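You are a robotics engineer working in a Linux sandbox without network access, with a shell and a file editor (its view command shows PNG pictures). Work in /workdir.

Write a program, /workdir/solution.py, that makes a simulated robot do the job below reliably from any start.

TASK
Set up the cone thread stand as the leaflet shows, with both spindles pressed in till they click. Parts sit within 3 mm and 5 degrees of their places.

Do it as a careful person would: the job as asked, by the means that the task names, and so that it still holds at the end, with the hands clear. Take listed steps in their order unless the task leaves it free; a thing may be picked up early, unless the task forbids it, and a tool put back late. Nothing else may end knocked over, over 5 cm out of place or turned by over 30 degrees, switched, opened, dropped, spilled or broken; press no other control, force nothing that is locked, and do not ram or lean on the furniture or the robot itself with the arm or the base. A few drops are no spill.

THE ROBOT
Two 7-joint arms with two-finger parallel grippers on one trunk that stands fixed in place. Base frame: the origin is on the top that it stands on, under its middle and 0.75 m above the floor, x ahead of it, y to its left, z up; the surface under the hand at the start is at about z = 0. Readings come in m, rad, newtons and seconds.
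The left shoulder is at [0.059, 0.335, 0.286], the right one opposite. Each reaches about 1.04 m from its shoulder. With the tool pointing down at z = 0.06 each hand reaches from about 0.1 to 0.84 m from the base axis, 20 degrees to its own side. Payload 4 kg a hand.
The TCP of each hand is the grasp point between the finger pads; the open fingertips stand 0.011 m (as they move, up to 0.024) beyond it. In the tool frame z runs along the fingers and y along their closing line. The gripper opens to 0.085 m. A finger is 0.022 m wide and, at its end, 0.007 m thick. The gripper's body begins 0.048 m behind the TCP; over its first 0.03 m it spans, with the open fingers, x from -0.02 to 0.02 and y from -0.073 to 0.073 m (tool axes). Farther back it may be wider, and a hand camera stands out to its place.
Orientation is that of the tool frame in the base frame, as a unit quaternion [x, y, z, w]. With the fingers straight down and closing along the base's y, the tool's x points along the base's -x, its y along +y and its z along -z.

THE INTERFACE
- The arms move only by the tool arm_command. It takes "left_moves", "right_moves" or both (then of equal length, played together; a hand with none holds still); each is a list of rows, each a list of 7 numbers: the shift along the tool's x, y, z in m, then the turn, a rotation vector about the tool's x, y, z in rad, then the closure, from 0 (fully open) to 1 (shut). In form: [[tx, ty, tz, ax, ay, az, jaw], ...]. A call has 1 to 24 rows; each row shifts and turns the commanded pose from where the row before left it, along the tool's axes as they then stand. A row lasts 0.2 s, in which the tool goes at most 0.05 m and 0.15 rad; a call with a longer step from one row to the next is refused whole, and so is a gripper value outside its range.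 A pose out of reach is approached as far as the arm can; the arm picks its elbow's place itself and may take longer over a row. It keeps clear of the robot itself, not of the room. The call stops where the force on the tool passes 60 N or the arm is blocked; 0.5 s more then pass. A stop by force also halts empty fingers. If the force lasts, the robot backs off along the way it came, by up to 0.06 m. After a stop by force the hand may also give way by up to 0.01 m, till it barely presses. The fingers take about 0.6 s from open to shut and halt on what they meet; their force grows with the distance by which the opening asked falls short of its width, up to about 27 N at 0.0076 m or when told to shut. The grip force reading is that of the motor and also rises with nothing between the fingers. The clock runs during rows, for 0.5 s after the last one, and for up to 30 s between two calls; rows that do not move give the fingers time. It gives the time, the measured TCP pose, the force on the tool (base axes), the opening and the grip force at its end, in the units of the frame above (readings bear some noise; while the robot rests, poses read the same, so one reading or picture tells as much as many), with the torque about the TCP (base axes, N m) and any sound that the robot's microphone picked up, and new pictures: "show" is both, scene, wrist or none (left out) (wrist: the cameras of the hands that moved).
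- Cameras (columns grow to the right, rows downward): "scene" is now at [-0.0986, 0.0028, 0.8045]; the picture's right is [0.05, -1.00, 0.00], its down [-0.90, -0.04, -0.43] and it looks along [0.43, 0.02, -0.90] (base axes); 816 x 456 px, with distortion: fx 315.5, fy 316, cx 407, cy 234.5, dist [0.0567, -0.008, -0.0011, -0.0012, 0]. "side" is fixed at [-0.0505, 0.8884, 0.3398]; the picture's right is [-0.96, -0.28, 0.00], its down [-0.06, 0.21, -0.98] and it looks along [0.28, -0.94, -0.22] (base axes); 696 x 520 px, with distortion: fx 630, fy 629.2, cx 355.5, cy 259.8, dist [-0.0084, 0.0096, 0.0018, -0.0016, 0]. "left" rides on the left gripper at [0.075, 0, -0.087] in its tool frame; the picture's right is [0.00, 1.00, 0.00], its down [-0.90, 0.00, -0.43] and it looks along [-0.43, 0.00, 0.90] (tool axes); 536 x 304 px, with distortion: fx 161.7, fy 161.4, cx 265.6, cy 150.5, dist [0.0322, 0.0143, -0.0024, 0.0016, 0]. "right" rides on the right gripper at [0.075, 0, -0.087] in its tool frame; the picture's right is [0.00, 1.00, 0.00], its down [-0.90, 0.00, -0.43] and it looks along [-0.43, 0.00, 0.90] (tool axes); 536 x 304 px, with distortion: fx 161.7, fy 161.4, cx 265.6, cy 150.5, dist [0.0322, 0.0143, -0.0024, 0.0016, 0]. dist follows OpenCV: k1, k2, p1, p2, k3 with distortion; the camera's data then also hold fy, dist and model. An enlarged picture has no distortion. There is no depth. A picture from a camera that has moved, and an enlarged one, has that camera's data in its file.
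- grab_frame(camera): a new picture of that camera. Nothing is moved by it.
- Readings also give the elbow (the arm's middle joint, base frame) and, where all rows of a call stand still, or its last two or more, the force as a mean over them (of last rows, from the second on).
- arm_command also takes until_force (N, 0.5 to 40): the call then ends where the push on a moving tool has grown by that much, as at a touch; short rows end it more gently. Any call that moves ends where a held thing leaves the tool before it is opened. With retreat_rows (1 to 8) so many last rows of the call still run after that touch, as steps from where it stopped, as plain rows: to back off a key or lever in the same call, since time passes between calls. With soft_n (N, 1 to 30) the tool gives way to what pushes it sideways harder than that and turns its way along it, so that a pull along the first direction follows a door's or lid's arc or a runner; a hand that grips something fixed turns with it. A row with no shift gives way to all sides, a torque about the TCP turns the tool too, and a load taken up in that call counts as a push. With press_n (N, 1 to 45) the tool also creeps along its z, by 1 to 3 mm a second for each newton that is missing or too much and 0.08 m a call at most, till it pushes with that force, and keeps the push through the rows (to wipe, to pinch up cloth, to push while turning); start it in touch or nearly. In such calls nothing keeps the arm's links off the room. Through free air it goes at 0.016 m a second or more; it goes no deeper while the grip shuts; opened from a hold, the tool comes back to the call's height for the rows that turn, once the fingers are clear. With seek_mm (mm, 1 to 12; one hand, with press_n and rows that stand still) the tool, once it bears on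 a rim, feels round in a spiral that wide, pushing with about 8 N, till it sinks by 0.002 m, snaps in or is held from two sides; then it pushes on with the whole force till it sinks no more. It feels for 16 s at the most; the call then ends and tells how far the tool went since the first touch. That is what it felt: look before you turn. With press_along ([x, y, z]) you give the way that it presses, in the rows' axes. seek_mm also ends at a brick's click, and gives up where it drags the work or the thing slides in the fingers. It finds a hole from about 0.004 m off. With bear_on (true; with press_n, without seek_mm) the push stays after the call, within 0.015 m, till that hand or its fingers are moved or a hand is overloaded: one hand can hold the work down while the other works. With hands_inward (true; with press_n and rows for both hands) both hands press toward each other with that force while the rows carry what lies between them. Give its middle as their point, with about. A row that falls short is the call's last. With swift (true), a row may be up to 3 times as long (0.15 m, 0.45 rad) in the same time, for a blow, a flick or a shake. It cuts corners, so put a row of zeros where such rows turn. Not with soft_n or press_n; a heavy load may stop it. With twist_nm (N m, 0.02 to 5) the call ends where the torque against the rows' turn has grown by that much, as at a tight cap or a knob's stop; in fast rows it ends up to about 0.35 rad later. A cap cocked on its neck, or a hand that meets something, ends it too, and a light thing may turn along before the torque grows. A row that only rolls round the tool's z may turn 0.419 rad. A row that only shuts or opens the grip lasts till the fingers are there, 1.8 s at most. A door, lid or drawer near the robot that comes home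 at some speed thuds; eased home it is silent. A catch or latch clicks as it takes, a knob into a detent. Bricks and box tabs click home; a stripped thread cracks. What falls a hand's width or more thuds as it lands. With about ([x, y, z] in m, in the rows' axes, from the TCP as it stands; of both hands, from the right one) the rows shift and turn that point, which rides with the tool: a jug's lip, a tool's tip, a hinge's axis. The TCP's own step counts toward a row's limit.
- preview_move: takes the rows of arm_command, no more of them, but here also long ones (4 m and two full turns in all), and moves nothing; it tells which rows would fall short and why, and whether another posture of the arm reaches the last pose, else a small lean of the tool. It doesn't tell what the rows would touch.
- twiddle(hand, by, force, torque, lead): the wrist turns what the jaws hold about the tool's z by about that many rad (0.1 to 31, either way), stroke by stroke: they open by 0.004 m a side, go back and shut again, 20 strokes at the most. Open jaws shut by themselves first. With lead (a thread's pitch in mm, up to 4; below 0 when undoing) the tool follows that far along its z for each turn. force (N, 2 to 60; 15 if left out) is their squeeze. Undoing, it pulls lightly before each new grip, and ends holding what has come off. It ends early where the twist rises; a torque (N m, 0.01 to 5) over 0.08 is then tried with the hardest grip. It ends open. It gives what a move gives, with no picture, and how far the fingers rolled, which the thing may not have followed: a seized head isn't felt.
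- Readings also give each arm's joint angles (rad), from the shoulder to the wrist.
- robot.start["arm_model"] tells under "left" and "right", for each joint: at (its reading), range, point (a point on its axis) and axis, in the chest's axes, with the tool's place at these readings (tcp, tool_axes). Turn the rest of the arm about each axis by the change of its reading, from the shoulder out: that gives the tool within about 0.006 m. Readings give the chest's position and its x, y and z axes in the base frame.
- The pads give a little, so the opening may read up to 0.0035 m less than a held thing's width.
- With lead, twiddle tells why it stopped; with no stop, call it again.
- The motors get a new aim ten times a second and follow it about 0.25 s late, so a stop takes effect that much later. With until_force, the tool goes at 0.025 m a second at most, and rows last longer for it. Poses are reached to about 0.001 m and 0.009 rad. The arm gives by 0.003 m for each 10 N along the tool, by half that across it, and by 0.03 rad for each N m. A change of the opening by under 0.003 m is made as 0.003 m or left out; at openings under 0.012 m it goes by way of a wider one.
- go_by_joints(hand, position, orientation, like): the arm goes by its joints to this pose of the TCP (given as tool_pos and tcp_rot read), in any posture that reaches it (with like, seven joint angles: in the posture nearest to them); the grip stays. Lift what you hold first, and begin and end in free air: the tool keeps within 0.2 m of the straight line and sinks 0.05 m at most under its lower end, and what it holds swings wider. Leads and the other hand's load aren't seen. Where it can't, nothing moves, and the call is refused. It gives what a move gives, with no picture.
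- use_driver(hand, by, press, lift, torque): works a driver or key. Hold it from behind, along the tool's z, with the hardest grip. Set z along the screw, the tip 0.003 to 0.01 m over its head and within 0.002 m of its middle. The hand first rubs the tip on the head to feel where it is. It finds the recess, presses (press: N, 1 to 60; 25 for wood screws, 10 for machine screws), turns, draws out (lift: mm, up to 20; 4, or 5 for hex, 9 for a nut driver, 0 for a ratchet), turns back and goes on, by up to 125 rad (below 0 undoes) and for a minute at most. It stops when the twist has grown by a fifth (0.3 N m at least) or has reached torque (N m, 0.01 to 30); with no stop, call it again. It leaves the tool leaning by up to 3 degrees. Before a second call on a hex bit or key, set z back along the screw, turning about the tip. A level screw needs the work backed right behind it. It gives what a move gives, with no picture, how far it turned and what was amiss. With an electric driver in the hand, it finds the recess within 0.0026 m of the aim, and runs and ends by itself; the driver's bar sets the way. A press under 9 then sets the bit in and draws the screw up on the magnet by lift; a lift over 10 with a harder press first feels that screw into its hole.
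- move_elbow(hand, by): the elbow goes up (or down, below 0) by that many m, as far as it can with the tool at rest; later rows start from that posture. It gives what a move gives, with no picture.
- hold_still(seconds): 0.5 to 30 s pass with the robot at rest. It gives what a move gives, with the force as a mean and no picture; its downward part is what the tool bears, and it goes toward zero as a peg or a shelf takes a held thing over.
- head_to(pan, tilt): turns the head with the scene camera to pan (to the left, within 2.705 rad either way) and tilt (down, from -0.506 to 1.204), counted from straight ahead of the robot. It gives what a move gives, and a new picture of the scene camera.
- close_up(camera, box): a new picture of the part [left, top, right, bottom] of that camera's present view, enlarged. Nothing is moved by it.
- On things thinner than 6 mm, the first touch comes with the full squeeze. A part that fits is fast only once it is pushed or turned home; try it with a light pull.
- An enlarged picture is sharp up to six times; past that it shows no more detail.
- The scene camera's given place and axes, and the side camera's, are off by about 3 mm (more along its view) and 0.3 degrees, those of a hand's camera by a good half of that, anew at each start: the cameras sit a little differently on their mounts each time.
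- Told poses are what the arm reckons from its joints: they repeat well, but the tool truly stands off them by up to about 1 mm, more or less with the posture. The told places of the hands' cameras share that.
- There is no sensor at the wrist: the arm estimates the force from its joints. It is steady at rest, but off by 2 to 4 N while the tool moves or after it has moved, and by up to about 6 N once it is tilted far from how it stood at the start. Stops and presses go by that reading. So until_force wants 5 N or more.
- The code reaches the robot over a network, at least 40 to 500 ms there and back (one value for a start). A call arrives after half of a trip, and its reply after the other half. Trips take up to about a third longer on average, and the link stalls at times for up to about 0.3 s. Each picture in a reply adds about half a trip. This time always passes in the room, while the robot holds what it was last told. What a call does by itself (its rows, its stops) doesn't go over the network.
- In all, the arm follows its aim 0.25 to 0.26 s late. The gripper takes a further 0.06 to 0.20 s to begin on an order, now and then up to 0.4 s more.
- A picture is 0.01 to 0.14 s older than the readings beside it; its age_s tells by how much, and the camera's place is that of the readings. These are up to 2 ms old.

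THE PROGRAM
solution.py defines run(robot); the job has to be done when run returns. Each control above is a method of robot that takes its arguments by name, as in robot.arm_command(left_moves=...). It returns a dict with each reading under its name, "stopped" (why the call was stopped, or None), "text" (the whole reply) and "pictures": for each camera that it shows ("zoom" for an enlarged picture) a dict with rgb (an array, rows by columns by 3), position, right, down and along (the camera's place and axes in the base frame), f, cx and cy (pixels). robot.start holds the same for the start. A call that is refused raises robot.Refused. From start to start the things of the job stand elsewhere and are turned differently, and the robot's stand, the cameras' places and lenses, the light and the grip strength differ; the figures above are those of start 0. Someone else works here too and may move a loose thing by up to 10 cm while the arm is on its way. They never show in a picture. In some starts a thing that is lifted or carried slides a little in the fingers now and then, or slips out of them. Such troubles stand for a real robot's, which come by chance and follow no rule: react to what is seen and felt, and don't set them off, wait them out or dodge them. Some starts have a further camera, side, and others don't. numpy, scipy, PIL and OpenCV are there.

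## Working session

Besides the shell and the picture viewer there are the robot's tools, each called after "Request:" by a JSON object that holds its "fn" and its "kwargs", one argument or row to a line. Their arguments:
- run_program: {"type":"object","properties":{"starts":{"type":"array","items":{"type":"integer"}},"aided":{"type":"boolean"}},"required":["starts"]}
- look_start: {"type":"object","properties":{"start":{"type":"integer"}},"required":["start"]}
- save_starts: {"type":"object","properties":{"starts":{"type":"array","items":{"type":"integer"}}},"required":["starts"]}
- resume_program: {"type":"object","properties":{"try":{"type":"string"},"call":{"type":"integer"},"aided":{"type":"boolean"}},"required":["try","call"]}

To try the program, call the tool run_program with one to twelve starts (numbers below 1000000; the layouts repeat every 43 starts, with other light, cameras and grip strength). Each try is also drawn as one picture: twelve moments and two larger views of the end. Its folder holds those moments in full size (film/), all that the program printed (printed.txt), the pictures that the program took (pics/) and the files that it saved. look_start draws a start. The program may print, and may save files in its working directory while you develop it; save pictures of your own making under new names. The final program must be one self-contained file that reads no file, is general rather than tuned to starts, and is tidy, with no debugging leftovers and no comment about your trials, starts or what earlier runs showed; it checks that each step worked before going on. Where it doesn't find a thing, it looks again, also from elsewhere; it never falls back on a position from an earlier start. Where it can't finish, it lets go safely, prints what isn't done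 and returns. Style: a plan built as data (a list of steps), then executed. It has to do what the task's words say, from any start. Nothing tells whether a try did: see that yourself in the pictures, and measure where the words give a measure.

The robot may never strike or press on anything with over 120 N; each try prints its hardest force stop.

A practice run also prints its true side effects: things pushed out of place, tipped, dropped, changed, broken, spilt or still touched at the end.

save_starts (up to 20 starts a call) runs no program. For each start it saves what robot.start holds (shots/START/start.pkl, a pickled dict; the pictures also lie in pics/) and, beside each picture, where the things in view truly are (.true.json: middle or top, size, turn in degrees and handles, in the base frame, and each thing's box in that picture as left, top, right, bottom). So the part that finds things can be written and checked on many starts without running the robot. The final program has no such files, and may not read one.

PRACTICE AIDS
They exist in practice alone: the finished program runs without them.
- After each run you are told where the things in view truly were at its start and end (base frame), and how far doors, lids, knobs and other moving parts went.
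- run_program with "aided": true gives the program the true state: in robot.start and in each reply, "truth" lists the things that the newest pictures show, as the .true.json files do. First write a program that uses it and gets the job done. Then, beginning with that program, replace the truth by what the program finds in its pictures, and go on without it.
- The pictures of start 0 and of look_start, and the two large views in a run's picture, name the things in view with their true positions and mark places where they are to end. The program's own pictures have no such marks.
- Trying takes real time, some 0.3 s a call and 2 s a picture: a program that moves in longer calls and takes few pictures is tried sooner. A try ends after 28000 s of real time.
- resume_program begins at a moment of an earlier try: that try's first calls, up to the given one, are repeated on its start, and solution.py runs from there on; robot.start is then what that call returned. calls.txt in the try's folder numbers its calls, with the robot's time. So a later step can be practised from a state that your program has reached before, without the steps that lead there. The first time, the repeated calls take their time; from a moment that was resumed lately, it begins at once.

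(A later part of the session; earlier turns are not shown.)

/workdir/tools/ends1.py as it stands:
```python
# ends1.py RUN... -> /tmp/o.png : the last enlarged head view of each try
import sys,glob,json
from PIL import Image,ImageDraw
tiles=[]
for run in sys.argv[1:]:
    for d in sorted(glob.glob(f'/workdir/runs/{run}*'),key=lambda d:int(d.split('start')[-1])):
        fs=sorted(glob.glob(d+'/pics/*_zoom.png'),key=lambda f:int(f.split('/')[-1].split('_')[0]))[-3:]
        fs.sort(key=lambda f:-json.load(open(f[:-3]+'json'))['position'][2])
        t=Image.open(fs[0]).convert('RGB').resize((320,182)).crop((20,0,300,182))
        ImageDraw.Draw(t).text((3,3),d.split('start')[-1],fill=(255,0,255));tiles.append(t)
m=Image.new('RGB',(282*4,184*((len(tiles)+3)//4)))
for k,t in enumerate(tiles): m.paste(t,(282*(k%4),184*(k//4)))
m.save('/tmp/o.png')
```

View /tmp/o.png

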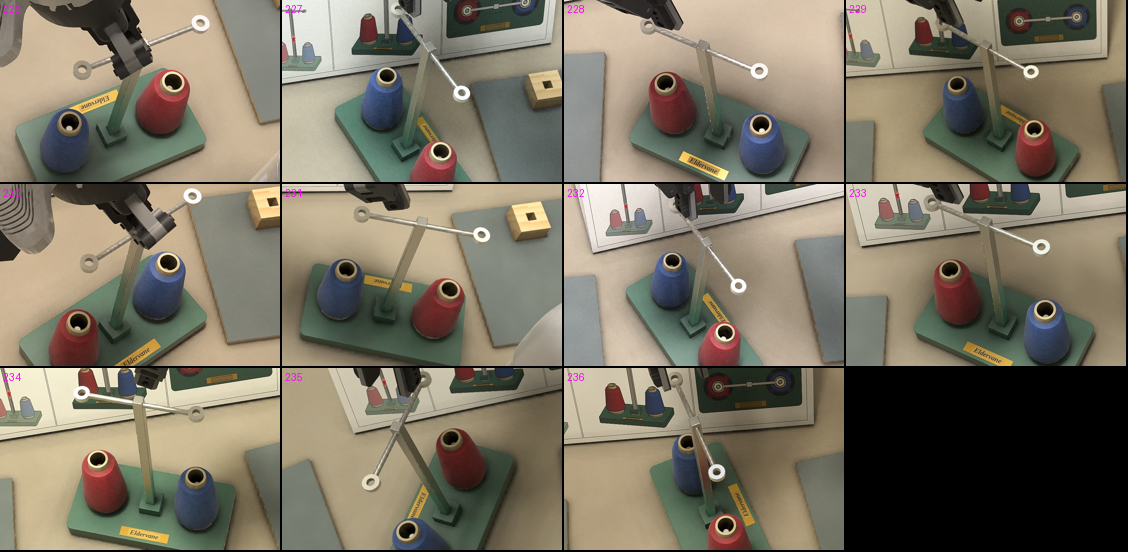

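Request:
{"fn": "run_program", "kwargs": {
  "starts": [237,238,239,240,241,242,243,244,245,246,247]
}}

```text
start 237: the program ran to its end; ended at 474 s after 337 calls; force stops 0; side effects: none; picture: runs/041_start237/film.png
truly, at the start (base frame, m): thread stand base middle [0.251, 0.006, 0.017], turned -10.0 degrees; cone holder middle [0.242, 0.327, 0.023], turned 80.0 degrees; thread cone middle [0.19, -0.337, 0.043], turned -168.0 degrees; cone holder middle [0.28, 0.15, 0.027], turned -141.0 degrees; thread cone middle [0.299, -0.196, 0.051], turned 39.0 degrees; guide mast middle [0.379, -0.274, 0.121], turned -94.0 degrees; spindle middle [0.35, 0.278, 0.051], turned -90.0 degrees; spindle middle [0.35, 0.228, 0.051], turned -90.0 degrees; thread stand leaflet middle [0.547, 0.055, 0.133], turned -92.0 degrees; thread cone board middle [0.319, -0.27, 0.017], turned -94.0 degrees; spindle board middle [0.295, 0.228, 0.012], turned -90.0 degrees
truly, at the end (base frame, m): thread stand base middle [0.251, 0.006, 0.017], turned -10.0 degrees; cone holder middle [0.307, -0.005, 0.039], turned 73.0 degrees; thread cone middle [0.195, 0.016, 0.067], turned -178.0 degrees; cone holder middle [0.194, 0.016, 0.039], turned -90.0 degrees; thread cone middle [0.307, -0.004, 0.067], turned -1.0 degrees; guide mast middle [0.251, 0.006, 0.12], turned -11.0 degrees; spindle middle [0.308, -0.005, 0.05], turned 169.0 degrees; spindle middle [0.194, 0.016, 0.05], turned -25.0 degrees; doll quilt middle [0.434, 0.464, 0.021], its own corners [[0.407, 0.5, 0.001], [0.343, 0.368, 0.013], [0.494, 0.375, 0.001], [0.448, 0.553, 0.005]], 28% lying open; thread cone board middle [0.318, -0.27, 0.017], turned -94.0 degrees; spindle board middle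 [0.295, 0.228, 0.012], turned -90.0 degrees
done: press the left spindle into the base
done: press the right spindle into the base
done: slide a holder onto the left spindle
done: slide a holder onto the right spindle
done: set the red cone on the left holder
done: set the blue cone on the right holder
done: stand the mast in its socket, eyes over the cones

start 238: the program ran to its end; ended at 416 s after 346 calls; force stops 0; side effects: none; picture: runs/041_start238/film.png
truly, at the start (base frame, m): thread stand base middle [0.263, -0.105, 0.017], turned 11.0 degrees; cone holder middle [0.253, 0.159, 0.027], turned 7.0 degrees; thread cone middle [0.221, -0.475, 0.051], turned -21.0 degrees; cone holder middle [0.274, 0.062, 0.027], turned -167.0 degrees; thread cone middle [0.258, -0.391, 0.051], turned 165.0 degrees; guide mast middle [0.35, -0.406, 0.121], turned -93.0 degrees; spindle middle [0.361, 0.139, 0.051], turned -91.0 degrees; spindle middle [0.36, 0.089, 0.051], turned -91.0 degrees; thread stand leaflet middle [0.562, -0.045, 0.133], turned -84.0 degrees; thread cone board middle [0.29, -0.403, 0.017], turned -93.0 degrees; spindle board middle [0.305, 0.09, 0.012], turned -91.0 degrees
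truly, at the end (base frame, m): thread stand base middle [0.263, -0.105, 0.017], turned 11.0 degrees; cone holder middle [0.32, -0.095, 0.039], turned 34.0 degrees; thread cone middle [0.206, -0.116, 0.067], turned 20.0 degrees; cone holder middle [0.206, -0.117, 0.039], turned -138.0 degrees; thread cone middle [0.319, -0.094, 0.067], turned -126.0 degrees; guide mast middle [0.263, -0.106, 0.12], turned 11.0 degrees; spindle middle [0.206, -0.117, 0.05], turned -34.0 degrees; spindle middle [0.32, -0.094, 0.05], turned -89.0 degrees; doll quilt middle [0.434, 0.314, 0.021], its own corners [[0.407, 0.35, 0.001], [0.343, 0.218, 0.013], [0.494, 0.226, 0.001], [0.448, 0.403, 0.005]], 28% lying open; thread cone board middle [0.291, -0.403, 0.017], turned -93.0 degrees
done: press the left spindle into the base
done: press the right spindle into the base
done: slide a holder onto the left spindle
done: slide a holder onto the right spindle
done: set the red cone on the left holder
done: set the blue cone on the right holder
done: stand the mast in its socket, eyes over the cones

start 239: the program ran to its end; ended at 502 s after 320 calls; force stops 0; side effects: none; picture: runs/041_start239/film.png
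truly, at the start (base frame, m): thread stand base middle [0.263, -0.159, 0.017], turned -179.0 degrees; cone holder middle [0.209, 0.075, 0.027], turned -40.0 degrees; thread cone middle [0.26, -0.391, 0.051], turned -90.0 degrees; cone holder middle [0.338, 0.087, 0.027], turned 143.0 degrees; thread cone middle [0.242, -0.223, 0.038], turned 55.0 degrees; guide mast middle [0.365, -0.345, 0.121], turned -90.0 degrees; spindle middle [0.344, 0.201, 0.051], turned -87.0 degrees; spindle middle [0.346, 0.151, 0.051], turned -87.0 degrees; thread stand leaflet middle [0.561, -0.094, 0.133], turned -89.0 degrees; spindle board middle [0.291, 0.148, 0.012], turned -87.0 degrees; thread cone board middle [0.305, -0.345, 0.017], turned -90.0 degrees
truly, at the end (base frame, m): thread stand base middle [0.263, -0.159, 0.017], turned -179.0 degrees; cone holder middle [0.321, -0.159, 0.039], turned -99.0 degrees; thread cone middle [0.321, -0.159, 0.067], turned -44.0 degrees; cone holder middle [0.205, -0.16, 0.039], turned 144.0 degrees; thread cone middle [0.206, -0.16, 0.067], turned -167.0 degrees; guide mast middle [0.263, -0.159, 0.12], turned 1.0 degrees; spindle middle [0.321, -0.158, 0.05], turned -60.0 degrees; spindle middle [0.205, -0.16, 0.05], turned -89.0 degrees; doll quilt middle [0.434, 0.364, 0.021], its own corners [[0.407, 0.4, 0.001], [0.343, 0.268, 0.013], [0.494, 0.276, 0.001], [0.448, 0.453, 0.005]], 28% lying open; thread cone board middle [0.305, -0.345, 0.017], turned -90.0 degrees; spindle board middle [0.291, 0.148, 0.012], turned -87.0 degrees
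done: press the left spindle into the base
done: press the right spindle into the base
done: slide a holder onto the left spindle
done: slide a holder onto the right spindle
done: set the red cone on the left holder
done: set the blue cone on the right holder
done: stand the mast in its socket, eyes over the cones

start 240: the program ran to its end; ended at 457 s after 321 calls; force stops 0; side effects: none; picture: runs/041_start240/film.png
truly, at the start (base frame, m): thread stand base middle [0.282, -0.013, 0.017], turned 7.0 degrees; cone holder middle [0.414, 0.253, 0.023], turned -126.0 degrees; thread cone middle [0.212, -0.292, 0.051], turned -108.0 degrees; cone holder middle [0.2, 0.143, 0.019], turned -121.0 degrees; thread cone middle [0.307, -0.214, 0.051], turned -16.0 degrees; guide mast middle [0.367, -0.242, 0.121], turned -93.0 degrees; spindle middle [0.36, 0.294, 0.051], turned -89.0 degrees; spindle middle [0.361, 0.244, 0.051], turned -89.0 degrees; thread stand leaflet middle [0.589, -0.071, 0.133], turned -88.0 degrees; thread cone board middle [0.308, -0.239, 0.017], turned -93.0 degrees; spindle board middle [0.306, 0.242, 0.012], turned -89.0 degrees
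truly, at the end (base frame, m): thread stand base middle [0.282, -0.013, 0.017], turned 7.0 degrees; cone holder middle [0.339, -0.006, 0.039], turned -123.0 degrees; thread cone middle [0.224, -0.021, 0.067], turned -101.0 degrees; cone holder middle [0.224, -0.02, 0.039], turned -38.0 degrees; thread cone middle [0.339, -0.007, 0.067], turned -99.0 degrees; guide mast middle [0.282, -0.013, 0.12], turned 7.0 degrees; spindle middle [0.224, -0.02, 0.05], turned -143.0 degrees; spindle middle [0.34, -0.006, 0.05], turned 172.0 degrees; doll quilt middle [0.434, 0.464, 0.021], its own corners [[0.407, 0.5, 0.001], [0.343, 0.368, 0.013], [0.494, 0.375, 0.001], [0.448, 0.553, 0.005]], 28% lying open; spindle board middle [0.306, 0.243, 0.012], turned -89.0 degrees; thread cone board middle [0.308, -0.239, 0.017], turned -93.0 degrees
done: press the left spindle into the base
done: press the right spindle into the base
done: slide a holder onto the left spindle
done: slide a holder onto the right spindle
done: set the red cone on the left holder
done: set the blue cone on the right holder
done: stand the mast in its socket, eyes over the cones

start 241: the program ran to its end; ended at 592 s after 389 calls; force stops 0; side effects: none; picture: runs/041_start241/film.png
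truly, at the start (base frame, m): thread stand base middle [0.25, -0.025, 0.017], turned 176.0 degrees; cone holder middle [0.254, 0.329, 0.024], turned 20.0 degrees; thread cone middle [0.23, -0.31, 0.051], turned 149.0 degrees; cone holder middle [0.405, 0.188, 0.023], turned 49.0 degrees; thread cone middle [0.284, -0.193, 0.051], turned -115.0 degrees; guide mast middle [0.36, -0.243, 0.121], turned -91.0 degrees; spindle middle [0.36, 0.278, 0.051], turned -96.0 degrees; spindle middle [0.355, 0.229, 0.051], turned -96.0 degrees; thread stand leaflet middle [0.584, 0.004, 0.133], turned -90.0 degrees; thread cone board middle [0.3, -0.242, 0.017], turned -91.0 degrees; spindle board middle [0.3, 0.234, 0.012], turned -96.0 degrees
truly, at the end (base frame, m): thread stand base middle [0.25, -0.025, 0.017], turned 176.0 degrees; cone holder middle [0.192, -0.021, 0.039], turned -70.0 degrees; thread cone middle [0.308, -0.029, 0.067], turned 161.0 degrees; cone holder middle [0.308, -0.029, 0.039], turned 76.0 degrees; thread cone middle [0.194, -0.02, 0.067], turned 75.0 degrees; guide mast middle [0.25, -0.025, 0.12], turned 176.0 degrees; spindle middle [0.192, -0.021, 0.05], turned -124.0 degrees; spindle middle [0.308, -0.029, 0.05], turned -22.0 degrees; doll quilt middle [0.434, 0.464, 0.021], its own corners [[0.407, 0.5, 0.001], [0.343, 0.368, 0.013], [0.494, 0.376, 0.001], [0.448, 0.553, 0.005]], 28% lying open; thread cone board middle [0.3, -0.242, 0.017], turned -91.0 degrees; spindle board middle [0.3, 0.234, 0.012], turned -96.0 degrees
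done: press the left spindle into the base
done: press the right spindle into the base
slide a holder onto the left spindle: the holder slipped out of the fingers
done: slide a holder onto the left spindle
done: slide a holder onto the right spindle
done: set the red cone on the left holder
set the blue cone on the right holder: the blue cone slipped out of the fingers
done: set the blue cone on the right holder
done: stand the mast in its socket, eyes over the cones

start 242: the program ran to its end; ended at 471 s after 381 calls; force stops 0; side effects: none; picture: runs/041_start242/film.png
truly, at the start (base frame, m): thread stand base middle [0.311, -0.215, 0.017], turned -2.0 degrees; cone holder middle [0.292, 0.065, 0.027], turned 146.0 degrees; thread cone middle [0.196, -0.589, 0.023], turned -47.0 degrees; cone holder middle [0.271, -0.058, 0.024], turned -152.0 degrees; thread cone middle [0.165, -0.385, 0.023], turned 81.0 degrees; guide mast middle [0.38, -0.456, 0.121], turned -97.0 degrees; spindle middle [0.363, 0.076, 0.051], turned -93.0 degrees; spindle middle [0.36, 0.026, 0.051], turned -93.0 degrees; spindle board middle [0.305, 0.029, 0.012], turned -93.0 degrees; thread stand leaflet middle [0.578, -0.144, 0.133], turned -94.0 degrees; thread cone board middle [0.321, -0.448, 0.017], turned -97.0 degrees; doll quilt middle [0.434, 0.264, 0.021], its own corners [[0.407, 0.3, 0.001], [0.343, 0.168, 0.013], [0.494, 0.175, 0.001], [0.448, 0.353, 0.005]], 28% lying open
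truly, at the end (base frame, m): thread stand base middle [0.311, -0.215, 0.017], turned -2.0 degrees; cone holder middle [0.253, -0.213, 0.039], turned 114.0 degrees; thread cone middle [0.254, -0.213, 0.067], turned 44.0 degrees; cone holder middle [0.369, -0.217, 0.039], turned 71.0 degrees; thread cone middle [0.369, -0.217, 0.067], turned -157.0 degrees; guide mast middle [0.311, -0.215, 0.12], turned 178.0 degrees; spindle middle [0.369, -0.217, 0.05], turned -138.0 degrees; spindle middle [0.253, -0.213, 0.05], turned -152.0 degrees; thread cone board middle [0.328, -0.45, 0.017], turned -98.0 degrees; doll quilt middle [0.434, 0.264, 0.021], its own corners [[0.407, 0.3, 0.001], [0.343, 0.168, 0.013], [0.494, 0.175, 0.001], [0.448, 0.353, 0.005]], 28% lying open
done: press the left spindle into the base
done: press the right spindle into the base
done: slide a holder onto the left spindle
done: slide a holder onto the right spindle
set the red cone on the left holder: the red cone slipped out of the fingers
done: set the red cone on the left holder
set the blue cone on the right holder: the blue cone had to be moved first
done: set the blue cone on the right holder
done: stand the mast in its socket, eyes over the cones

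start 243: the program ran to its end; ended at 409 s after 330 calls; force stops 0; side effects: none; picture: runs/041_start243/film.png
truly, at the start (base frame, m): thread stand base middle [0.254, 0.035, 0.017], turned 4.0 degrees; cone holder middle [0.242, 0.249, 0.027], turned 125.0 degrees; thread cone middle [0.237, -0.319, 0.051], turned -91.0 degrees; cone holder middle [0.286, 0.159, 0.024], turned 72.0 degrees; thread cone middle [0.235, -0.088, 0.023], turned -178.0 degrees; guide mast middle [0.382, -0.242, 0.121], turned -88.0 degrees; spindle middle [0.374, 0.302, 0.051], turned -88.0 degrees; spindle middle [0.376, 0.252, 0.051], turned -88.0 degrees; thread stand leaflet middle [0.563, 0.024, 0.133], turned -99.0 degrees; thread cone board middle [0.322, -0.244, 0.017], turned -88.0 degrees; spindle board middle [0.321, 0.25, 0.012], turned -88.0 degrees
truly, at the end (base frame, m): thread stand base middle [0.254, 0.035, 0.017], turned 4.0 degrees; cone holder middle [0.196, 0.031, 0.039], turned 125.0 degrees; thread cone middle [0.196, 0.03, 0.067], turned -44.0 degrees; cone holder middle [0.311, 0.039, 0.039], turned 30.0 degrees; thread cone middle [0.312, 0.039, 0.067], turned -21.0 degrees; guide mast middle [0.254, 0.035, 0.12], turned -176.0 degrees; spindle middle [0.312, 0.039, 0.05], turned -101.0 degrees; spindle middle [0.196, 0.031, 0.05], turned -17.0 degrees; doll quilt middle [0.434, 0.464, 0.021], its own corners [[0.407, 0.5, 0.001], [0.343, 0.368, 0.013], [0.494, 0.375, 0.001], [0.448, 0.553, 0.005]], 28% lying open; spindle board middle [0.321, 0.25, 0.012], turned -88.0 degrees; thread cone board middle [0.321, -0.244, 0.017], turned -88.0 degrees
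done: press the left spindle into the base
done: press the right spindle into the base
done: slide a holder onto the left spindle
done: slide a holder onto the right spindle
done: set the red cone on the left holder
done: set the blue cone on the right holder
done: stand the mast in its socket, eyes over the cones

start 244: the program ran to its end; ended at 559 s after 408 calls; force stops 0; side effects: none; picture: runs/041_start244/film.png
truly, at the start (base frame, m): thread stand base middle [0.245, 0.021, 0.017], turned -80.0 degrees; cone holder middle [0.27, 0.249, 0.027], turned 138.0 degrees; thread cone middle [0.189, -0.419, 0.023], turned 152.0 degrees; cone holder middle [0.407, 0.213, 0.024], turned -90.0 degrees; thread cone middle [0.256, -0.1, 0.034], turned -167.0 degrees; guide mast middle [0.369, -0.248, 0.121], turned -89.0 degrees; spindle middle [0.359, 0.298, 0.051], turned -92.0 degrees; spindle middle [0.357, 0.248, 0.051], turned -92.0 degrees; thread cone board middle [0.309, -0.249, 0.017], turned -89.0 degrees; thread stand leaflet middle [0.581, 0.026, 0.133], turned -89.0 degrees; spindle board middle [0.302, 0.25, 0.012], turned -92.0 degrees
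truly, at the end (base frame, m): thread stand base middle [0.245, 0.021, 0.017], turned -80.0 degrees; cone holder middle [0.235, 0.078, 0.039], turned 178.0 degrees; thread cone middle [0.235, 0.078, 0.067], turned 121.0 degrees; cone holder middle [0.255, -0.036, 0.039], turned 70.0 degrees; thread cone middle [0.255, -0.035, 0.067], turned -156.0 degrees; guide mast middle [0.245, 0.021, 0.12], turned -80.0 degrees; spindle middle [0.235, 0.079, 0.05], turned 174.0 degrees; spindle middle [0.254, -0.036, 0.05], turned -131.0 degrees; doll quilt middle [0.434, 0.464, 0.021], its own corners [[0.407, 0.5, 0.001], [0.343, 0.368, 0.013], [0.494, 0.376, 0.001], [0.448, 0.553, 0.005]], 28% lying open; thread cone board middle [0.309, -0.249, 0.017], turned -89.0 degrees; spindle board middle [0.302, 0.25, 0.012], turned -92.0 degrees
done: press the left spindle into the base
done: press the right spindle into the base
done: slide a holder onto the left spindle
slide a holder onto the right spindle: the blue cone had to be moved first
done: slide a holder onto the right spindle
set the red cone on the left holder: the red cone slipped out of the fingers
done: set the red cone on the left holder
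set the blue cone on the right holder: the blue cone is not where it was
set the blue cone on the right holder: no way to carry the blue cone to its place
done: set the blue cone on the right holder
done: stand the mast in its socket, eyes over the cones

start 245: the program ran to its end; ended at 490 s after 376 calls; force stops 0; side effects: none; picture: runs/041_start245/film.png
truly, at the start (base frame, m): thread stand base middle [0.227, -0.091, 0.017], turned 93.0 degrees; cone holder middle [0.208, 0.188, 0.027], turned -73.0 degrees; thread cone middle [0.17, -0.416, 0.051], turned 171.0 degrees; cone holder middle [0.36, 0.091, 0.024], turned -19.0 degrees; thread cone middle [0.213, -0.204, 0.038], turned 56.0 degrees; guide mast middle [0.306, -0.34, 0.121], turned -90.0 degrees; spindle middle [0.325, 0.185, 0.051], turned -100.0 degrees; spindle middle [0.316, 0.136, 0.051], turned -100.0 degrees; thread stand leaflet middle [0.502, -0.016, 0.133], turned -87.0 degrees; thread cone board middle [0.246, -0.34, 0.017], turned -90.0 degrees
truly, at the end (base frame, m): thread stand base middle [0.227, -0.091, 0.017], turned 93.0 degrees; cone holder middle [0.225, -0.033, 0.039], turned -27.0 degrees; thread cone middle [0.23, -0.149, 0.067], turned -170.0 degrees; cone holder middle [0.23, -0.149, 0.039], turned 175.0 degrees; thread cone middle [0.224, -0.033, 0.067], turned 151.0 degrees; guide mast middle [0.227, -0.091, 0.12], turned 93.0 degrees; spindle middle [0.23, -0.149, 0.05], turned -133.0 degrees; spindle middle [0.225, -0.033, 0.05], turned -132.0 degrees; doll quilt middle [0.384, 0.364, 0.021], its own corners [[0.357, 0.4, 0.001], [0.293, 0.268, 0.013], [0.444, 0.276, 0.001], [0.398, 0.453, 0.005]], 28% lying open; thread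 cone board middle [0.246, -0.34, 0.017], turned -90.0 degrees; spindle board middle [0.262, 0.146, 0.012], turned -100.0 degrees
done: press the left spindle into the base
done: press the right spindle into the base
slide a holder onto the left spindle: the blue cone had to be moved first
done: slide a holder onto the left spindle
done: slide a holder onto the right spindle
set the red cone on the left holder: the red cone slipped out of the fingers
done: set the red cone on the left holder
done: set the blue cone on the right holder
done: stand the mast in its socket, eyes over the cones

start 246: the program ran to its end; ended at 490 s after 402 calls; force stops 0; side effects: none; picture: runs/041_start246/film.png
truly, at the start (base frame, m): thread stand base middle [0.321, 0.099, 0.017], turned -133.0 degrees; cone holder middle [0.413, 0.328, 0.024], turned -153.0 degrees; thread cone middle [0.145, -0.253, 0.043], turned -129.0 degrees; cone holder middle [0.279, 0.284, 0.027], turned 47.0 degrees; thread cone middle [0.28, -0.147, 0.051], turned -104.0 degrees; guide mast middle [0.364, -0.134, 0.121], turned -86.0 degrees; spindle middle [0.36, 0.385, 0.051], turned -90.0 degrees; spindle middle [0.36, 0.335, 0.051], turned -90.0 degrees; thread stand leaflet middle [0.561, 0.115, 0.133], turned -89.0 degrees; thread cone board middle [0.304, -0.138, 0.017], turned -86.0 degrees; spindle board middle [0.305, 0.335, 0.012], turned -90.0 degrees; doll quilt middle [0.434, 0.564, 0.021], its own corners [[0.407, 0.6, 0.001], [0.343, 0.468, 0.013], [0.494, 0.475, 0.001], [0.448, 0.653, 0.005]], 28% lying open
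truly, at the end (base frame, m): thread stand base middle [0.321, 0.099, 0.017], turned -133.0 degrees; cone holder middle [0.282, 0.057, 0.039], turned 58.0 degrees; thread cone middle [0.361, 0.142, 0.067], turned -143.0 degrees; cone holder middle [0.361, 0.141, 0.039], turned 74.0 degrees; thread cone middle [0.282, 0.057, 0.067], turned 167.0 degrees; guide mast middle [0.322, 0.099, 0.12], turned -133.0 degrees; spindle middle [0.361, 0.142, 0.05], turned -161.0 degrees; spindle middle [0.282, 0.057, 0.05], turned -103.0 degrees; spindle board middle [0.305, 0.335, 0.012], turned -90.0 degrees; doll quilt middle [0.434, 0.564, 0.021], its own corners [[0.407, 0.6, 0.001], [0.343, 0.468, 0.013], [0.494, 0.475, 0.001], [0.448, 0.653, 0.005]], 28% lying open; thread cone board middle [0.306, -0.131, 0.017], turned -87.0 degrees
done: press the left spindle into the base
done: press the right spindle into the base
slide a holder onto the left spindle: the holder is not where it was
done: slide a holder onto the left spindle
done: slide a holder onto the right spindle
done: set the red cone on the left holder
set the blue cone on the right holder: the blue cone slipped out of the fingers
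set the blue cone on the right holder: the blue cone slipped out of the fingers
done: set the blue cone on the right holder
done: stand the mast in its socket, eyes over the cones

start 247: the program ran to its end; ended at 503 s after 404 calls; force stops 0; side effects: none; picture: runs/041_start247/film.png
truly, at the start (base frame, m): thread stand base middle [0.228, -0.165, 0.017], turned -60.0 degrees; cone holder middle [0.374, 0.028, 0.027], turned -76.0 degrees; thread cone middle [0.151, -0.424, 0.023], turned -133.0 degrees; cone holder middle [0.202, 0.086, 0.023], turned 83.0 degrees; thread cone middle [0.17, -0.324, 0.023], turned 87.0 degrees; guide mast middle [0.377, -0.448, 0.121], turned -106.0 degrees; spindle middle [0.363, 0.145, 0.051], turned -86.0 degrees; spindle middle [0.366, 0.095, 0.051], turned -86.0 degrees; thread stand leaflet middle [0.545, -0.028, 0.133], turned -93.0 degrees; spindle board middle [0.312, 0.092, 0.012], turned -86.0 degrees; thread cone board middle [0.319, -0.431, 0.017], turned -106.0 degrees
truly, at the end (base frame, m): thread stand base middle [0.228, -0.165, 0.017], turned -60.0 degrees; cone holder middle [0.199, -0.115, 0.039], turned -170.0 degrees; thread cone middle [0.199, -0.114, 0.067], turned -33.0 degrees; cone holder middle [0.256, -0.215, 0.039], turned 69.0 degrees; thread cone middle [0.257, -0.215, 0.067], turned -29.0 degrees; guide mast middle [0.228, -0.165, 0.12], turned 120.0 degrees; spindle middle [0.199, -0.114, 0.05], turned -132.0 degrees; spindle middle [0.257, -0.215, 0.05], turned -169.0 degrees; doll quilt middle [0.434, 0.314, 0.021], its own corners [[0.407, 0.35, 0.001], [0.343, 0.218, 0.013], [0.494, 0.225, 0.001], [0.448, 0.403, 0.005]], 28% lying open; thread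 cone board middle [0.32, -0.432, 0.017], turned -106.0 degrees
done: press the left spindle into the base
press the right spindle into the base: the spindle slipped out of the fingers
done: press the right spindle into the base
done: slide a holder onto the left spindle
done: slide a holder onto the right spindle
set the red cone on the left holder: the red cone had to be moved first
done: set the red cone on the left holder
set the blue cone on the right holder: the blue cone had to be moved first
done: set the blue cone on the right holder
done: stand the mast in its socket, eyes over the cones
```

```bash
cd /workdir && cmp solution.py /tmp/final_a.py && echo same; python3 tools/ends1.py 041
```

```text
same
```

View /tmp/o.png

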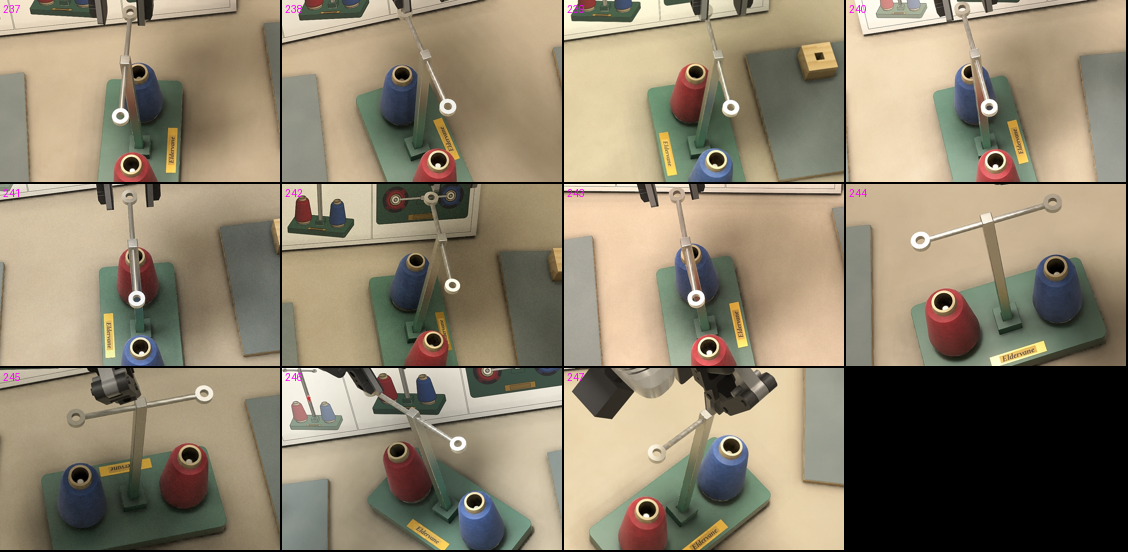

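Request:
{"fn": "run_program", "kwargs": {
  "starts": [248,249,250,251,252,253,254,255,256,257]
}}

```text
start 248: the program ran to its end; ended at 514 s after 424 calls; force stops 0; side effects: none; picture: runs/042_start248/film.png
truly, at the start (base frame, m): thread stand base middle [0.328, 0.002, 0.017], turned 5.0 degrees; cone holder middle [0.263, 0.173, 0.027], turned 9.0 degrees; thread cone middle [0.186, -0.296, 0.043], turned 86.0 degrees; cone holder middle [0.377, 0.19, 0.027], turned -125.0 degrees; thread cone middle [0.241, -0.181, 0.051], turned 31.0 degrees; guide mast middle [0.376, -0.249, 0.121], turned -95.0 degrees; spindle middle [0.343, 0.307, 0.051], turned -81.0 degrees; spindle middle [0.351, 0.257, 0.051], turned -81.0 degrees; thread stand leaflet middle [0.562, 0.02, 0.133], turned -94.0 degrees; thread cone board middle [0.316, -0.244, 0.017], turned -95.0 degrees; spindle board middle [0.297, 0.249, 0.012], turned -81.0 degrees; doll quilt middle [0.434, 0.464, 0.021], its own corners [[0.407, 0.5, 0.001], [0.343, 0.368, 0.013], [0.494, 0.375, 0.001], [0.448, 0.553, 0.005]], 28% lying open
truly, at the end (base frame, m): thread stand base middle [0.328, 0.002, 0.017], turned 5.0 degrees; cone holder middle [0.386, 0.007, 0.039], turned 57.0 degrees; thread cone middle [0.269, -0.003, 0.067], turned 90.0 degrees; cone holder middle [0.27, -0.003, 0.039], turned -75.0 degrees; thread cone middle [0.386, 0.007, 0.067], turned 51.0 degrees; guide mast middle [0.328, 0.002, 0.12], turned 5.0 degrees; spindle middle [0.27, -0.003, 0.05], turned -115.0 degrees; spindle middle [0.386, 0.007, 0.05], turned -81.0 degrees; doll quilt middle [0.434, 0.464, 0.021], its own corners [[0.407, 0.5, 0.001], [0.343, 0.368, 0.013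], [0.494, 0.375, 0.001], [0.448, 0.553, 0.005]], 28% lying open; thread cone board middle [0.316, -0.244, 0.017], turned -95.0 degrees; spindle board middle [0.296, 0.249, 0.012], turned -81.0 degrees
press the left spindle into the base: the spindle slipped out of the fingers
done: press the left spindle into the base
press the right spindle into the base: the spindle slipped out of the fingers
done: press the right spindle into the base
done: slide a holder onto the left spindle
slide a holder onto the right spindle: the holder slipped out of the fingers
done: slide a holder onto the right spindle
done: set the red cone on the left holder
done: set the blue cone on the right holder
done: stand the mast in its socket, eyes over the cones

start 249: the program ran to its end; ended at 491 s after 311 calls; force stops 0; side effects: none; picture: runs/042_start249/film.png
truly, at the start (base frame, m): thread stand base middle [0.216, 0.06, 0.017], turned 80.0 degrees; cone holder middle [0.186, 0.33, 0.027], turned -71.0 degrees; thread cone middle [0.07, -0.233, 0.043], turned 156.0 degrees; cone holder middle [0.35, 0.242, 0.027], turned -122.0 degrees; thread cone middle [0.178, -0.163, 0.051], turned 112.0 degrees; guide mast middle [0.315, -0.195, 0.121], turned -90.0 degrees; spindle middle [0.304, 0.361, 0.051], turned -83.0 degrees; spindle middle [0.309, 0.312, 0.051], turned -83.0 degrees; thread stand leaflet middle [0.502, -0.07, 0.133], turned -92.0 degrees; spindle board middle [0.255, 0.305, 0.012], turned -83.0 degrees; doll quilt middle [0.384, 0.514, 0.021], its own corners [[0.357, 0.55, 0.001], [0.293, 0.418, 0.013], [0.444, 0.426, 0.001], [0.398, 0.603, 0.005]], 28% lying open; thread cone board middle [0.255, -0.195, 0.017], turned -90.0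 degrees
truly, at the end (base frame, m): thread stand base middle [0.216, 0.06, 0.017], turned 80.0 degrees; cone holder middle [0.225, 0.118, 0.039], turned -82.0 degrees; thread cone middle [0.206, 0.002, 0.067], turned 116.0 degrees; cone holder middle [0.206, 0.003, 0.039], turned -70.0 degrees; thread cone middle [0.225, 0.118, 0.067], turned 58.0 degrees; guide mast middle [0.216, 0.06, 0.12], turned -100.0 degrees; spindle middle [0.206, 0.003, 0.05], turned -130.0 degrees; spindle middle [0.226, 0.117, 0.05], turned -175.0 degrees; doll quilt middle [0.384, 0.514, 0.021], its own corners [[0.357, 0.55, 0.001], [0.293, 0.418, 0.013], [0.444, 0.426, 0.001], [0.398, 0.603, 0.005]], 28% lying open; spindle board middle [0.254, 0.305, 0.012], turned -83.0 degrees; thread cone board middle [0.256, -0.195, 0.017], turned -90.0 degrees; thread stand leaflet middle [0.502, -0.07, 0.133], turned -92.0 degrees
done: press the left spindle into the base
done: press the right spindle into the base
done: slide a holder onto the left spindle
done: slide a holder onto the right spindle
done: set the red cone on the left holder
done: set the blue cone on the right holder
done: stand the mast in its socket, eyes over the cones

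start 250: the program ran to its end; ended at 538 s after 407 calls; force stops 0; side effects: none; picture: runs/042_start250/film.png
truly, at the start (base frame, m): thread stand base middle [0.33, 0.012, 0.017], turned -126.0 degrees; cone holder middle [0.299, 0.262, 0.027], turned -83.0 degrees; thread cone middle [0.133, -0.265, 0.023], turned 84.0 degrees; cone holder middle [0.337, 0.19, 0.027], turned -47.0 degrees; thread cone middle [0.276, -0.221, 0.051], turned -170.0 degrees; guide mast middle [0.365, -0.245, 0.121], turned -90.0 degrees; spindle middle [0.346, 0.29, 0.051], turned -83.0 degrees; spindle middle [0.352, 0.24, 0.051], turned -83.0 degrees; thread stand leaflet middle [0.571, 0.067, 0.133], turned -84.0 degrees; spindle board middle [0.297, 0.234, 0.012], turned -83.0 degrees; thread cone board middle [0.305, -0.245, 0.017], turned -90.0 degrees; doll quilt middle [0.434, 0.464, 0.021], its own corners [[0.407, 0.5, 0.001], [0.343, 0.368, 0.013], [0.494, 0.376, 0.001], [0.448, 0.553, 0.005]], 28% lying open
truly, at the end (base frame, m): thread stand base middle [0.33, 0.012, 0.017], turned -126.0 degrees; cone holder middle [0.296, -0.034, 0.039], turned -76.0 degrees; thread cone middle [0.363, 0.059, 0.067], turned -130.0 degrees; cone holder middle [0.364, 0.059, 0.039], turned -67.0 degrees; thread cone middle [0.295, -0.034, 0.067], turned 3.0 degrees; guide mast middle [0.33, 0.012, 0.12], turned 54.0 degrees; spindle middle [0.296, -0.035, 0.05], turned -81.0 degrees; spindle middle [0.364, 0.059, 0.05], turned -66.0 degrees; doll quilt middle [0.434, 0.464, 0.021], its own corners [[0.407, 0.5, 0.001], [0.343, 0.368, 0.013], [0.494, 0.376, 0.001], [0.448, 0.553, 0.005]], 28% lying open; thread cone board middle [0.305,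 -0.245, 0.017], turned -90.0 degrees; spindle board middle [0.297, 0.234, 0.012], turned -83.0 degrees
done: press the left spindle into the base
done: press the right spindle into the base
done: slide a holder onto the left spindle
done: slide a holder onto the right spindle
set the red cone on the left holder: the red cone had to be moved first
done: set the red cone on the left holder
set the blue cone on the right holder: the blue cone slipped out of the fingers
set the blue cone on the right holder: the blue cone slipped out of the fingers
set the blue cone on the right holder: no way to carry the blue cone to its place
done: set the blue cone on the right holder
done: stand the mast in its socket, eyes over the cones

start 251: the program ran to its end; ended at 441 s after 331 calls; force stops 0; side effects: none; picture: runs/042_start251/film.png
truly, at the start (base frame, m): thread stand base middle [0.232, 0.11, 0.017], turned 178.0 degrees; cone holder middle [0.347, 0.268, 0.027], turned 1.0 degrees; thread cone middle [0.097, -0.239, 0.043], turned 18.0 degrees; cone holder middle [0.225, 0.306, 0.024], turned 21.0 degrees; thread cone middle [0.224, 0.015, 0.023], turned 168.0 degrees; guide mast middle [0.368, -0.147, 0.121], turned -90.0 degrees; spindle middle [0.388, 0.389, 0.051], turned -91.0 degrees; spindle middle [0.387, 0.339, 0.051], turned -91.0 degrees; thread stand leaflet middle [0.567, 0.162, 0.133], turned -88.0 degrees; spindle board middle [0.332, 0.34, 0.012], turned -91.0 degrees; thread cone board middle [0.308, -0.146, 0.017], turned -90.0 degrees; doll quilt middle [0.434, 0.564, 0.021], its own corners [[0.407, 0.6, 0.001], [0.343, 0.468, 0.013], [0.494, 0.475, 0.001], [0.448, 0.653, 0.005]], 28% lying open
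truly, at the end (base frame, m): thread stand base middle [0.232, 0.11, 0.017], turned 178.0 degrees; cone holder middle [0.29, 0.109, 0.039], turned 30.0 degrees; thread cone middle [0.289, 0.109, 0.067], turned -14.0 degrees; cone holder middle [0.174, 0.112, 0.039], turned 47.0 degrees; thread cone middle [0.174, 0.113, 0.067], turned 25.0 degrees; guide mast middle [0.232, 0.111, 0.12], turned 178.0 degrees; spindle middle [0.29, 0.109, 0.05], turned 163.0 degrees; spindle middle [0.174, 0.112, 0.05], turned 178.0 degrees; spindle board middle [0.332, 0.34, 0.012], turned -91.0 degrees; doll quilt middle [0.434, 0.564, 0.021], its own corners [[0.407, 0.6, 0.001], [0.343, 0.468, 0.013], [0.494, 0.475, 0.001], [0.448, 0.653, 0.005]], 28% lying open; thread cone board middle [0.308, -0.146, 0.017], turned -90.0 degrees; thread stand leaflet middle [0.567, 0.162, 0.133], turned -88.0 degrees
done: press the left spindle into the base
done: press the right spindle into the base
done: slide a holder onto the left spindle
done: slide a holder onto the right spindle
done: set the red cone on the left holder
done: set the blue cone on the right holder
done: stand the mast in its socket, eyes over the cones

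start 252: the program ran to its end; ended at 525 s after 414 calls; force stops 0; side effects: none; picture: runs/042_start252/film.png
truly, at the start (base frame, m): thread stand base middle [0.263, 0.094, 0.017], turned -35.0 degrees; cone holder middle [0.29, 0.39, 0.027], turned -57.0 degrees; thread cone middle [0.153, -0.242, 0.043], turned -49.0 degrees; cone holder middle [0.231, 0.267, 0.027], turned -128.0 degrees; thread cone middle [0.34, -0.089, 0.051], turned 153.0 degrees; guide mast middle [0.389, -0.158, 0.121], turned -103.0 degrees; spindle middle [0.36, 0.385, 0.051], turned -90.0 degrees; spindle middle [0.36, 0.335, 0.051], turned -90.0 degrees; thread stand leaflet middle [0.582, 0.031, 0.133], turned -89.0 degrees; thread cone board middle [0.331, -0.144, 0.017], turned -103.0 degrees; spindle board middle [0.305, 0.335, 0.012], turned -90.0 degrees; doll quilt middle [0.434, 0.564, 0.021], its own corners [[0.407, 0.6, 0.001], [0.343, 0.468, 0.013], [0.494, 0.475, 0.001], [0.448, 0.653, 0.005]], 28% lying open
truly, at the end (base frame, m): thread stand base middle [0.263, 0.094, 0.017], turned -35.0 degrees; cone holder middle [0.215, 0.127, 0.039], turned -61.0 degrees; thread cone middle [0.214, 0.128, 0.067], turned -93.0 degrees; cone holder middle [0.31, 0.061, 0.039], turned -100.0 degrees; thread cone middle [0.31, 0.06, 0.067], turned 90.0 degrees; guide mast middle [0.263, 0.094, 0.12], turned -35.0 degrees; spindle middle [0.311, 0.061, 0.05], turned -169.0 degrees; spindle middle [0.215, 0.127, 0.05], turned -80.0 degrees; spindle board middle [0.305, 0.336, 0.012], turned -90.0 degrees; doll quilt middle [0.434, 0.564, 0.021], its own corners [[0.407, 0.6, 0.001], [0.343, 0.468, 0.013], [0.494, 0.475, 0.001], [0.448,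 0.653, 0.005]], 28% lying open; thread cone board middle [0.331, -0.144, 0.017], turned -103.0 degrees
done: press the left spindle into the base
done: press the right spindle into the base
done: slide a holder onto the left spindle
done: slide a holder onto the right spindle
set the red cone on the left holder: the red cone slipped out of the fingers
done: set the red cone on the left holder
done: set the blue cone on the right holder
done: stand the mast in its socket, eyes over the cones

start 253: the program ran to its end; ended at 359 s after 306 calls; force stops 0; side effects: none; picture: runs/042_start253/film.png
truly, at the start (base frame, m): thread stand base middle [0.297, 0.123, 0.017], turned 27.0 degrees; cone holder middle [0.256, 0.428, 0.024], turned -110.0 degrees; thread cone middle [0.097, -0.185, 0.043], turned 131.0 degrees; cone holder middle [0.255, 0.333, 0.027], turned -138.0 degrees; thread cone middle [0.294, -0.06, 0.051], turned 146.0 degrees; guide mast middle [0.371, -0.14, 0.121], turned -93.0 degrees; spindle middle [0.354, 0.389, 0.051], turned -89.0 degrees; spindle middle [0.354, 0.339, 0.051], turned -89.0 degrees; doll quilt middle [0.434, 0.564, 0.021], its own corners [[0.407, 0.6, 0.001], [0.343, 0.468, 0.013], [0.494, 0.475, 0.001], [0.448, 0.653, 0.005]], 28% lying open; thread stand leaflet middle [0.546, 0.177, 0.133], turned -94.0 degrees; spindle board middle [0.299, 0.338, 0.012], turned -89.0 degrees; thread cone board middle [0.311, -0.136, 0.017], turned -93.0 degrees
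truly, at the end (base frame, m): thread stand base middle [0.297, 0.123, 0.017], turned 27.0 degrees; cone holder middle [0.348, 0.15, 0.039], turned -158.0 degrees; thread cone middle [0.245, 0.098, 0.067], turned 143.0 degrees; cone holder middle [0.244, 0.097, 0.039], turned -141.0 degrees; thread cone middle [0.349, 0.149, 0.067], turned -96.0 degrees; guide mast middle [0.296, 0.123, 0.12], turned -153.0 degrees; spindle middle [0.245, 0.097, 0.05], turned 162.0 degrees; spindle middle [0.348, 0.149, 0.05], turned -137.0 degrees; spindle board middle [0.299, 0.338, 0.012], turned -89.0 degrees; doll quilt middle [0.434, 0.564, 0.021], its own corners [[0.407, 0.6, 0.001], [0.343, 0.468, 0.013], [0.494, 0.475, 0.001], [0.448, 0.653, 0.005]], 28% lying open; thread stand leaflet middle [0.546, 0.177, 0.133], turned -94.0 degrees; thread cone board middle [0.311, -0.136, 0.017], turned -93.0 degrees
done: press the left spindle into the base
done: press the right spindle into the base
done: slide a holder onto the left spindle
done: slide a holder onto the right spindle
done: set the red cone on the left holder
done: set the blue cone on the right holder
done: stand the mast in its socket, eyes over the cones

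start 254: the program ran to its end; ended at 489 s after 309 calls; force stops 0; side effects: none; picture: runs/042_start254/film.png
truly, at the start (base frame, m): thread stand base middle [0.223, -0.016, 0.017], turned 158.0 degrees; cone holder middle [0.367, 0.164, 0.027], turned -39.0 degrees; thread cone middle [0.257, -0.415, 0.023], turned 9.0 degrees; cone holder middle [0.237, 0.314, 0.027], turned 163.0 degrees; thread cone middle [0.263, -0.236, 0.051], turned 170.0 degrees; guide mast middle [0.365, -0.245, 0.121], turned -90.0 degrees; spindle middle [0.357, 0.289, 0.051], turned -92.0 degrees; spindle middle [0.356, 0.239, 0.051], turned -92.0 degrees; thread stand leaflet middle [0.548, 0.04, 0.133], turned -84.0 degrees; thread cone board middle [0.305, -0.245, 0.017], turned -90.0 degrees; spindle board middle [0.301, 0.241, 0.012], turned -92.0 degrees
truly, at the end (base frame, m): thread stand base middle [0.223, -0.016, 0.017], turned 158.0 degrees; cone holder middle [0.278, -0.038, 0.039], turned 14.0 degrees; thread cone middle [0.278, -0.037, 0.067], turned -111.0 degrees; cone holder middle [0.169, 0.006, 0.039], turned 171.0 degrees; thread cone middle [0.169, 0.005, 0.067], turned 103.0 degrees; guide mast middle [0.223, -0.016, 0.12], turned 158.0 degrees; spindle middle [0.169, 0.006, 0.05], turned -82.0 degrees; spindle middle [0.277, -0.037, 0.05], turned -111.0 degrees; doll quilt middle [0.434, 0.464, 0.021], its own corners [[0.407, 0.5, 0.001], [0.343, 0.368, 0.013], [0.494, 0.375, 0.001], [0.448, 0.553, 0.005]], 28% lying open; thread cone board middle [0.305, -0.245, 0.017], turned -90.0 degrees; spindle board middle [0.301, 0.241, 0.012], turned -92.0 degrees
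done: press the left spindle into the base
done: press the right spindle into the base
done: slide a holder onto the left spindle
done: slide a holder onto the right spindle
done: set the red cone on the left holder
done: set the blue cone on the right holder
done: stand the mast in its socket, eyes over the cones

start 255: the program ran to its end; ended at 762 s after 533 calls; force stops 0; side effects: none; picture: runs/042_start255/film.png
truly, at the start (base frame, m): thread stand base middle [0.339, 0.014, 0.017], turned 97.0 degrees; cone holder middle [0.286, 0.163, 0.027], turned -50.0 degrees; thread cone middle [0.229, -0.331, 0.051], turned -112.0 degrees; cone holder middle [0.213, 0.205, 0.027], turned -123.0 degrees; thread cone middle [0.153, -0.177, 0.023], turned -108.0 degrees; guide mast middle [0.373, -0.279, 0.121], turned -100.0 degrees; spindle middle [0.347, 0.285, 0.051], turned -90.0 degrees; spindle middle [0.347, 0.235, 0.051], turned -90.0 degrees; thread stand leaflet middle [0.546, 0.09, 0.133], turned -89.0 degrees; spindle board middle [0.292, 0.235, 0.012], turned -90.0 degrees; thread cone board middle [0.314, -0.268, 0.017], turned -100.0 degrees; doll quilt middle [0.434, 0.464, 0.021], its own corners [[0.407, 0.5, 0.001], [0.343, 0.368, 0.013], [0.494, 0.375, 0.001], [0.448, 0.553, 0.005]], 28% lying open
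truly, at the end (base frame, m): thread stand base middle [0.339, 0.014, 0.017], turned 97.0 degrees; cone holder middle [0.345, -0.044, 0.039], turned 2.0 degrees; thread cone middle [0.344, -0.044, 0.067], turned -24.0 degrees; cone holder middle [0.332, 0.072, 0.039], turned -54.0 degrees; thread cone middle [0.331, 0.072, 0.067], turned -23.0 degrees; guide mast middle [0.339, 0.014, 0.12], turned 97.0 degrees; spindle middle [0.346, -0.044, 0.05], turned 172.0 degrees; spindle middle [0.332, 0.071, 0.05], turned -174.0 degrees; doll quilt middle [0.434, 0.464, 0.021], its own corners [[0.407, 0.5, 0.001], [0.343, 0.368, 0.013], [0.494, 0.375, 0.001], [0.448, 0.553, 0.005]], 28% lying open; thread cone board middle [0.315, -0.268, 0.017], turned -100.0 degrees; spindle board middle [0.295, 0.238, 0.012], turned -91.0 degrees; thread stand leaflet middle [0.546, 0.09, 0.133], turned -89.0 degrees
done: press the left spindle into the base
done: press the right spindle into the base
done: slide a holder onto the left spindle
done: slide a holder onto the right spindle
done: set the red cone on the left holder
done: set the blue cone on the right holder
stand the mast in its socket, eyes over the cones: the mast slipped out of the fingers
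stand the mast in its socket, eyes over the cones: the mast had to be moved first
done: stand the mast in its socket, eyes over the cones

start 256: the program ran to its end; ended at 436 s after 321 calls; force stops 0; side effects: none; picture: runs/042_start256/film.png
truly, at the start (base frame, m): thread stand base middle [0.325, 0.053, 0.017], turned -2.0 degrees; cone holder middle [0.206, 0.243, 0.023], turned -54.0 degrees; thread cone middle [0.049, -0.212, 0.043], turned -148.0 degrees; cone holder middle [0.413, 0.409, 0.024], turned -1.0 degrees; thread cone middle [0.274, -0.117, 0.051], turned -169.0 degrees; guide mast middle [0.365, -0.145, 0.121], turned -90.0 degrees; spindle middle [0.364, 0.386, 0.051], turned -87.0 degrees; spindle middle [0.366, 0.337, 0.051], turned -87.0 degrees; thread cone board middle [0.305, -0.145, 0.017], turned -90.0 degrees; thread stand leaflet middle [0.578, 0.033, 0.133], turned -88.0 degrees; spindle board middle [0.312, 0.334, 0.012], turned -87.0 degrees; doll quilt middle [0.434, 0.564, 0.021], its own corners [[0.407, 0.6, 0.001], [0.343, 0.468, 0.013], [0.494, 0.475, 0.001], [0.448, 0.653, 0.005]], 28% lying open
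truly, at the end (base frame, m): thread stand base middle [0.325, 0.053, 0.017], turned -2.0 degrees; cone holder middle [0.383, 0.051, 0.039], turned -78.0 degrees; thread cone middle [0.268, 0.056, 0.067], turned 74.0 degrees; cone holder middle [0.268, 0.055, 0.039], turned 10.0 degrees; thread cone middle [0.382, 0.051, 0.067], turned -97.0 degrees; guide mast middle [0.325, 0.053, 0.12], turned 178.0 degrees; spindle middle [0.267, 0.056, 0.05], turned -122.0 degrees; spindle middle [0.383, 0.051, 0.05], turned -153.0 degrees; spindle board middle [0.311, 0.334, 0.012], turned -87.0 degrees; doll quilt middle [0.434, 0.564, 0.021], its own corners [[0.407, 0.6, 0.001], [0.343, 0.468, 0.013], [0.494, 0.475, 0.001], [0.448, 0.653, 0.005]], 28% lying open; thread cone board middle [0.305, -0.145, 0.017], turned -90.0 degrees
done: press the left spindle into the base
done: press the right spindle into the base
done: slide a holder onto the left spindle
done: slide a holder onto the right spindle
done: set the red cone on the left holder
done: set the blue cone on the right holder
done: stand the mast in its socket, eyes over the cones

start 257: the program ran to its end; ended at 538 s after 359 calls; force stops 0; side effects: none; picture: runs/042_start257/film.png
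truly, at the start (base frame, m): thread stand base middle [0.275, -0.024, 0.017], turned -34.0 degrees; cone holder middle [0.206, 0.213, 0.024], turned -161.0 degrees; thread cone middle [0.147, -0.289, 0.023], turned 96.0 degrees; cone holder middle [0.226, 0.138, 0.023], turned -73.0 degrees; thread cone middle [0.318, -0.219, 0.051], turned 31.0 degrees; guide mast middle [0.379, -0.255, 0.121], turned -92.0 degrees; spindle middle [0.363, 0.296, 0.051], turned -87.0 degrees; spindle middle [0.366, 0.246, 0.051], turned -87.0 degrees; thread stand leaflet middle [0.575, 0.006, 0.133], turned -91.0 degrees; thread cone board middle [0.32, -0.253, 0.017], turned -92.0 degrees; spindle board middle [0.311, 0.243, 0.012], turned -87.0 degrees
truly, at the end (base frame, m): thread stand base middle [0.275, -0.024, 0.017], turned -34.0 degrees; cone holder middle [0.323, -0.056, 0.039], turned -170.0 degrees; thread cone middle [0.226, 0.008, 0.067], turned 58.0 degrees; cone holder middle [0.227, 0.009, 0.039], turned -138.0 degrees; thread cone middle [0.323, -0.057, 0.067], turned -48.0 degrees; guide mast middle [0.275, -0.024, 0.12], turned -34.0 degrees; spindle middle [0.323, -0.056, 0.05], turned -138.0 degrees; spindle middle [0.227, 0.009, 0.05], turned -94.0 degrees; doll quilt middle [0.434, 0.464, 0.021], its own corners [[0.407, 0.5, 0.001], [0.343, 0.368, 0.013], [0.494, 0.375, 0.001], [0.448, 0.553, 0.005]], 28% lying open; thread cone board middle [0.319, -0.253, 0.017], turned -92.0 degrees; spindle board middle [0.311, 0.243, 0.012], turned -87.0 degrees
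done: press the left spindle into the base
done: press the right spindle into the base
done: slide a holder onto the left spindle
done: slide a holder onto the right spindle
set the red cone on the left holder: the red cone had to be moved first
done: set the red cone on the left holder
done: set the blue cone on the right holder
done: stand the mast in its socket, eyes over the cones
```

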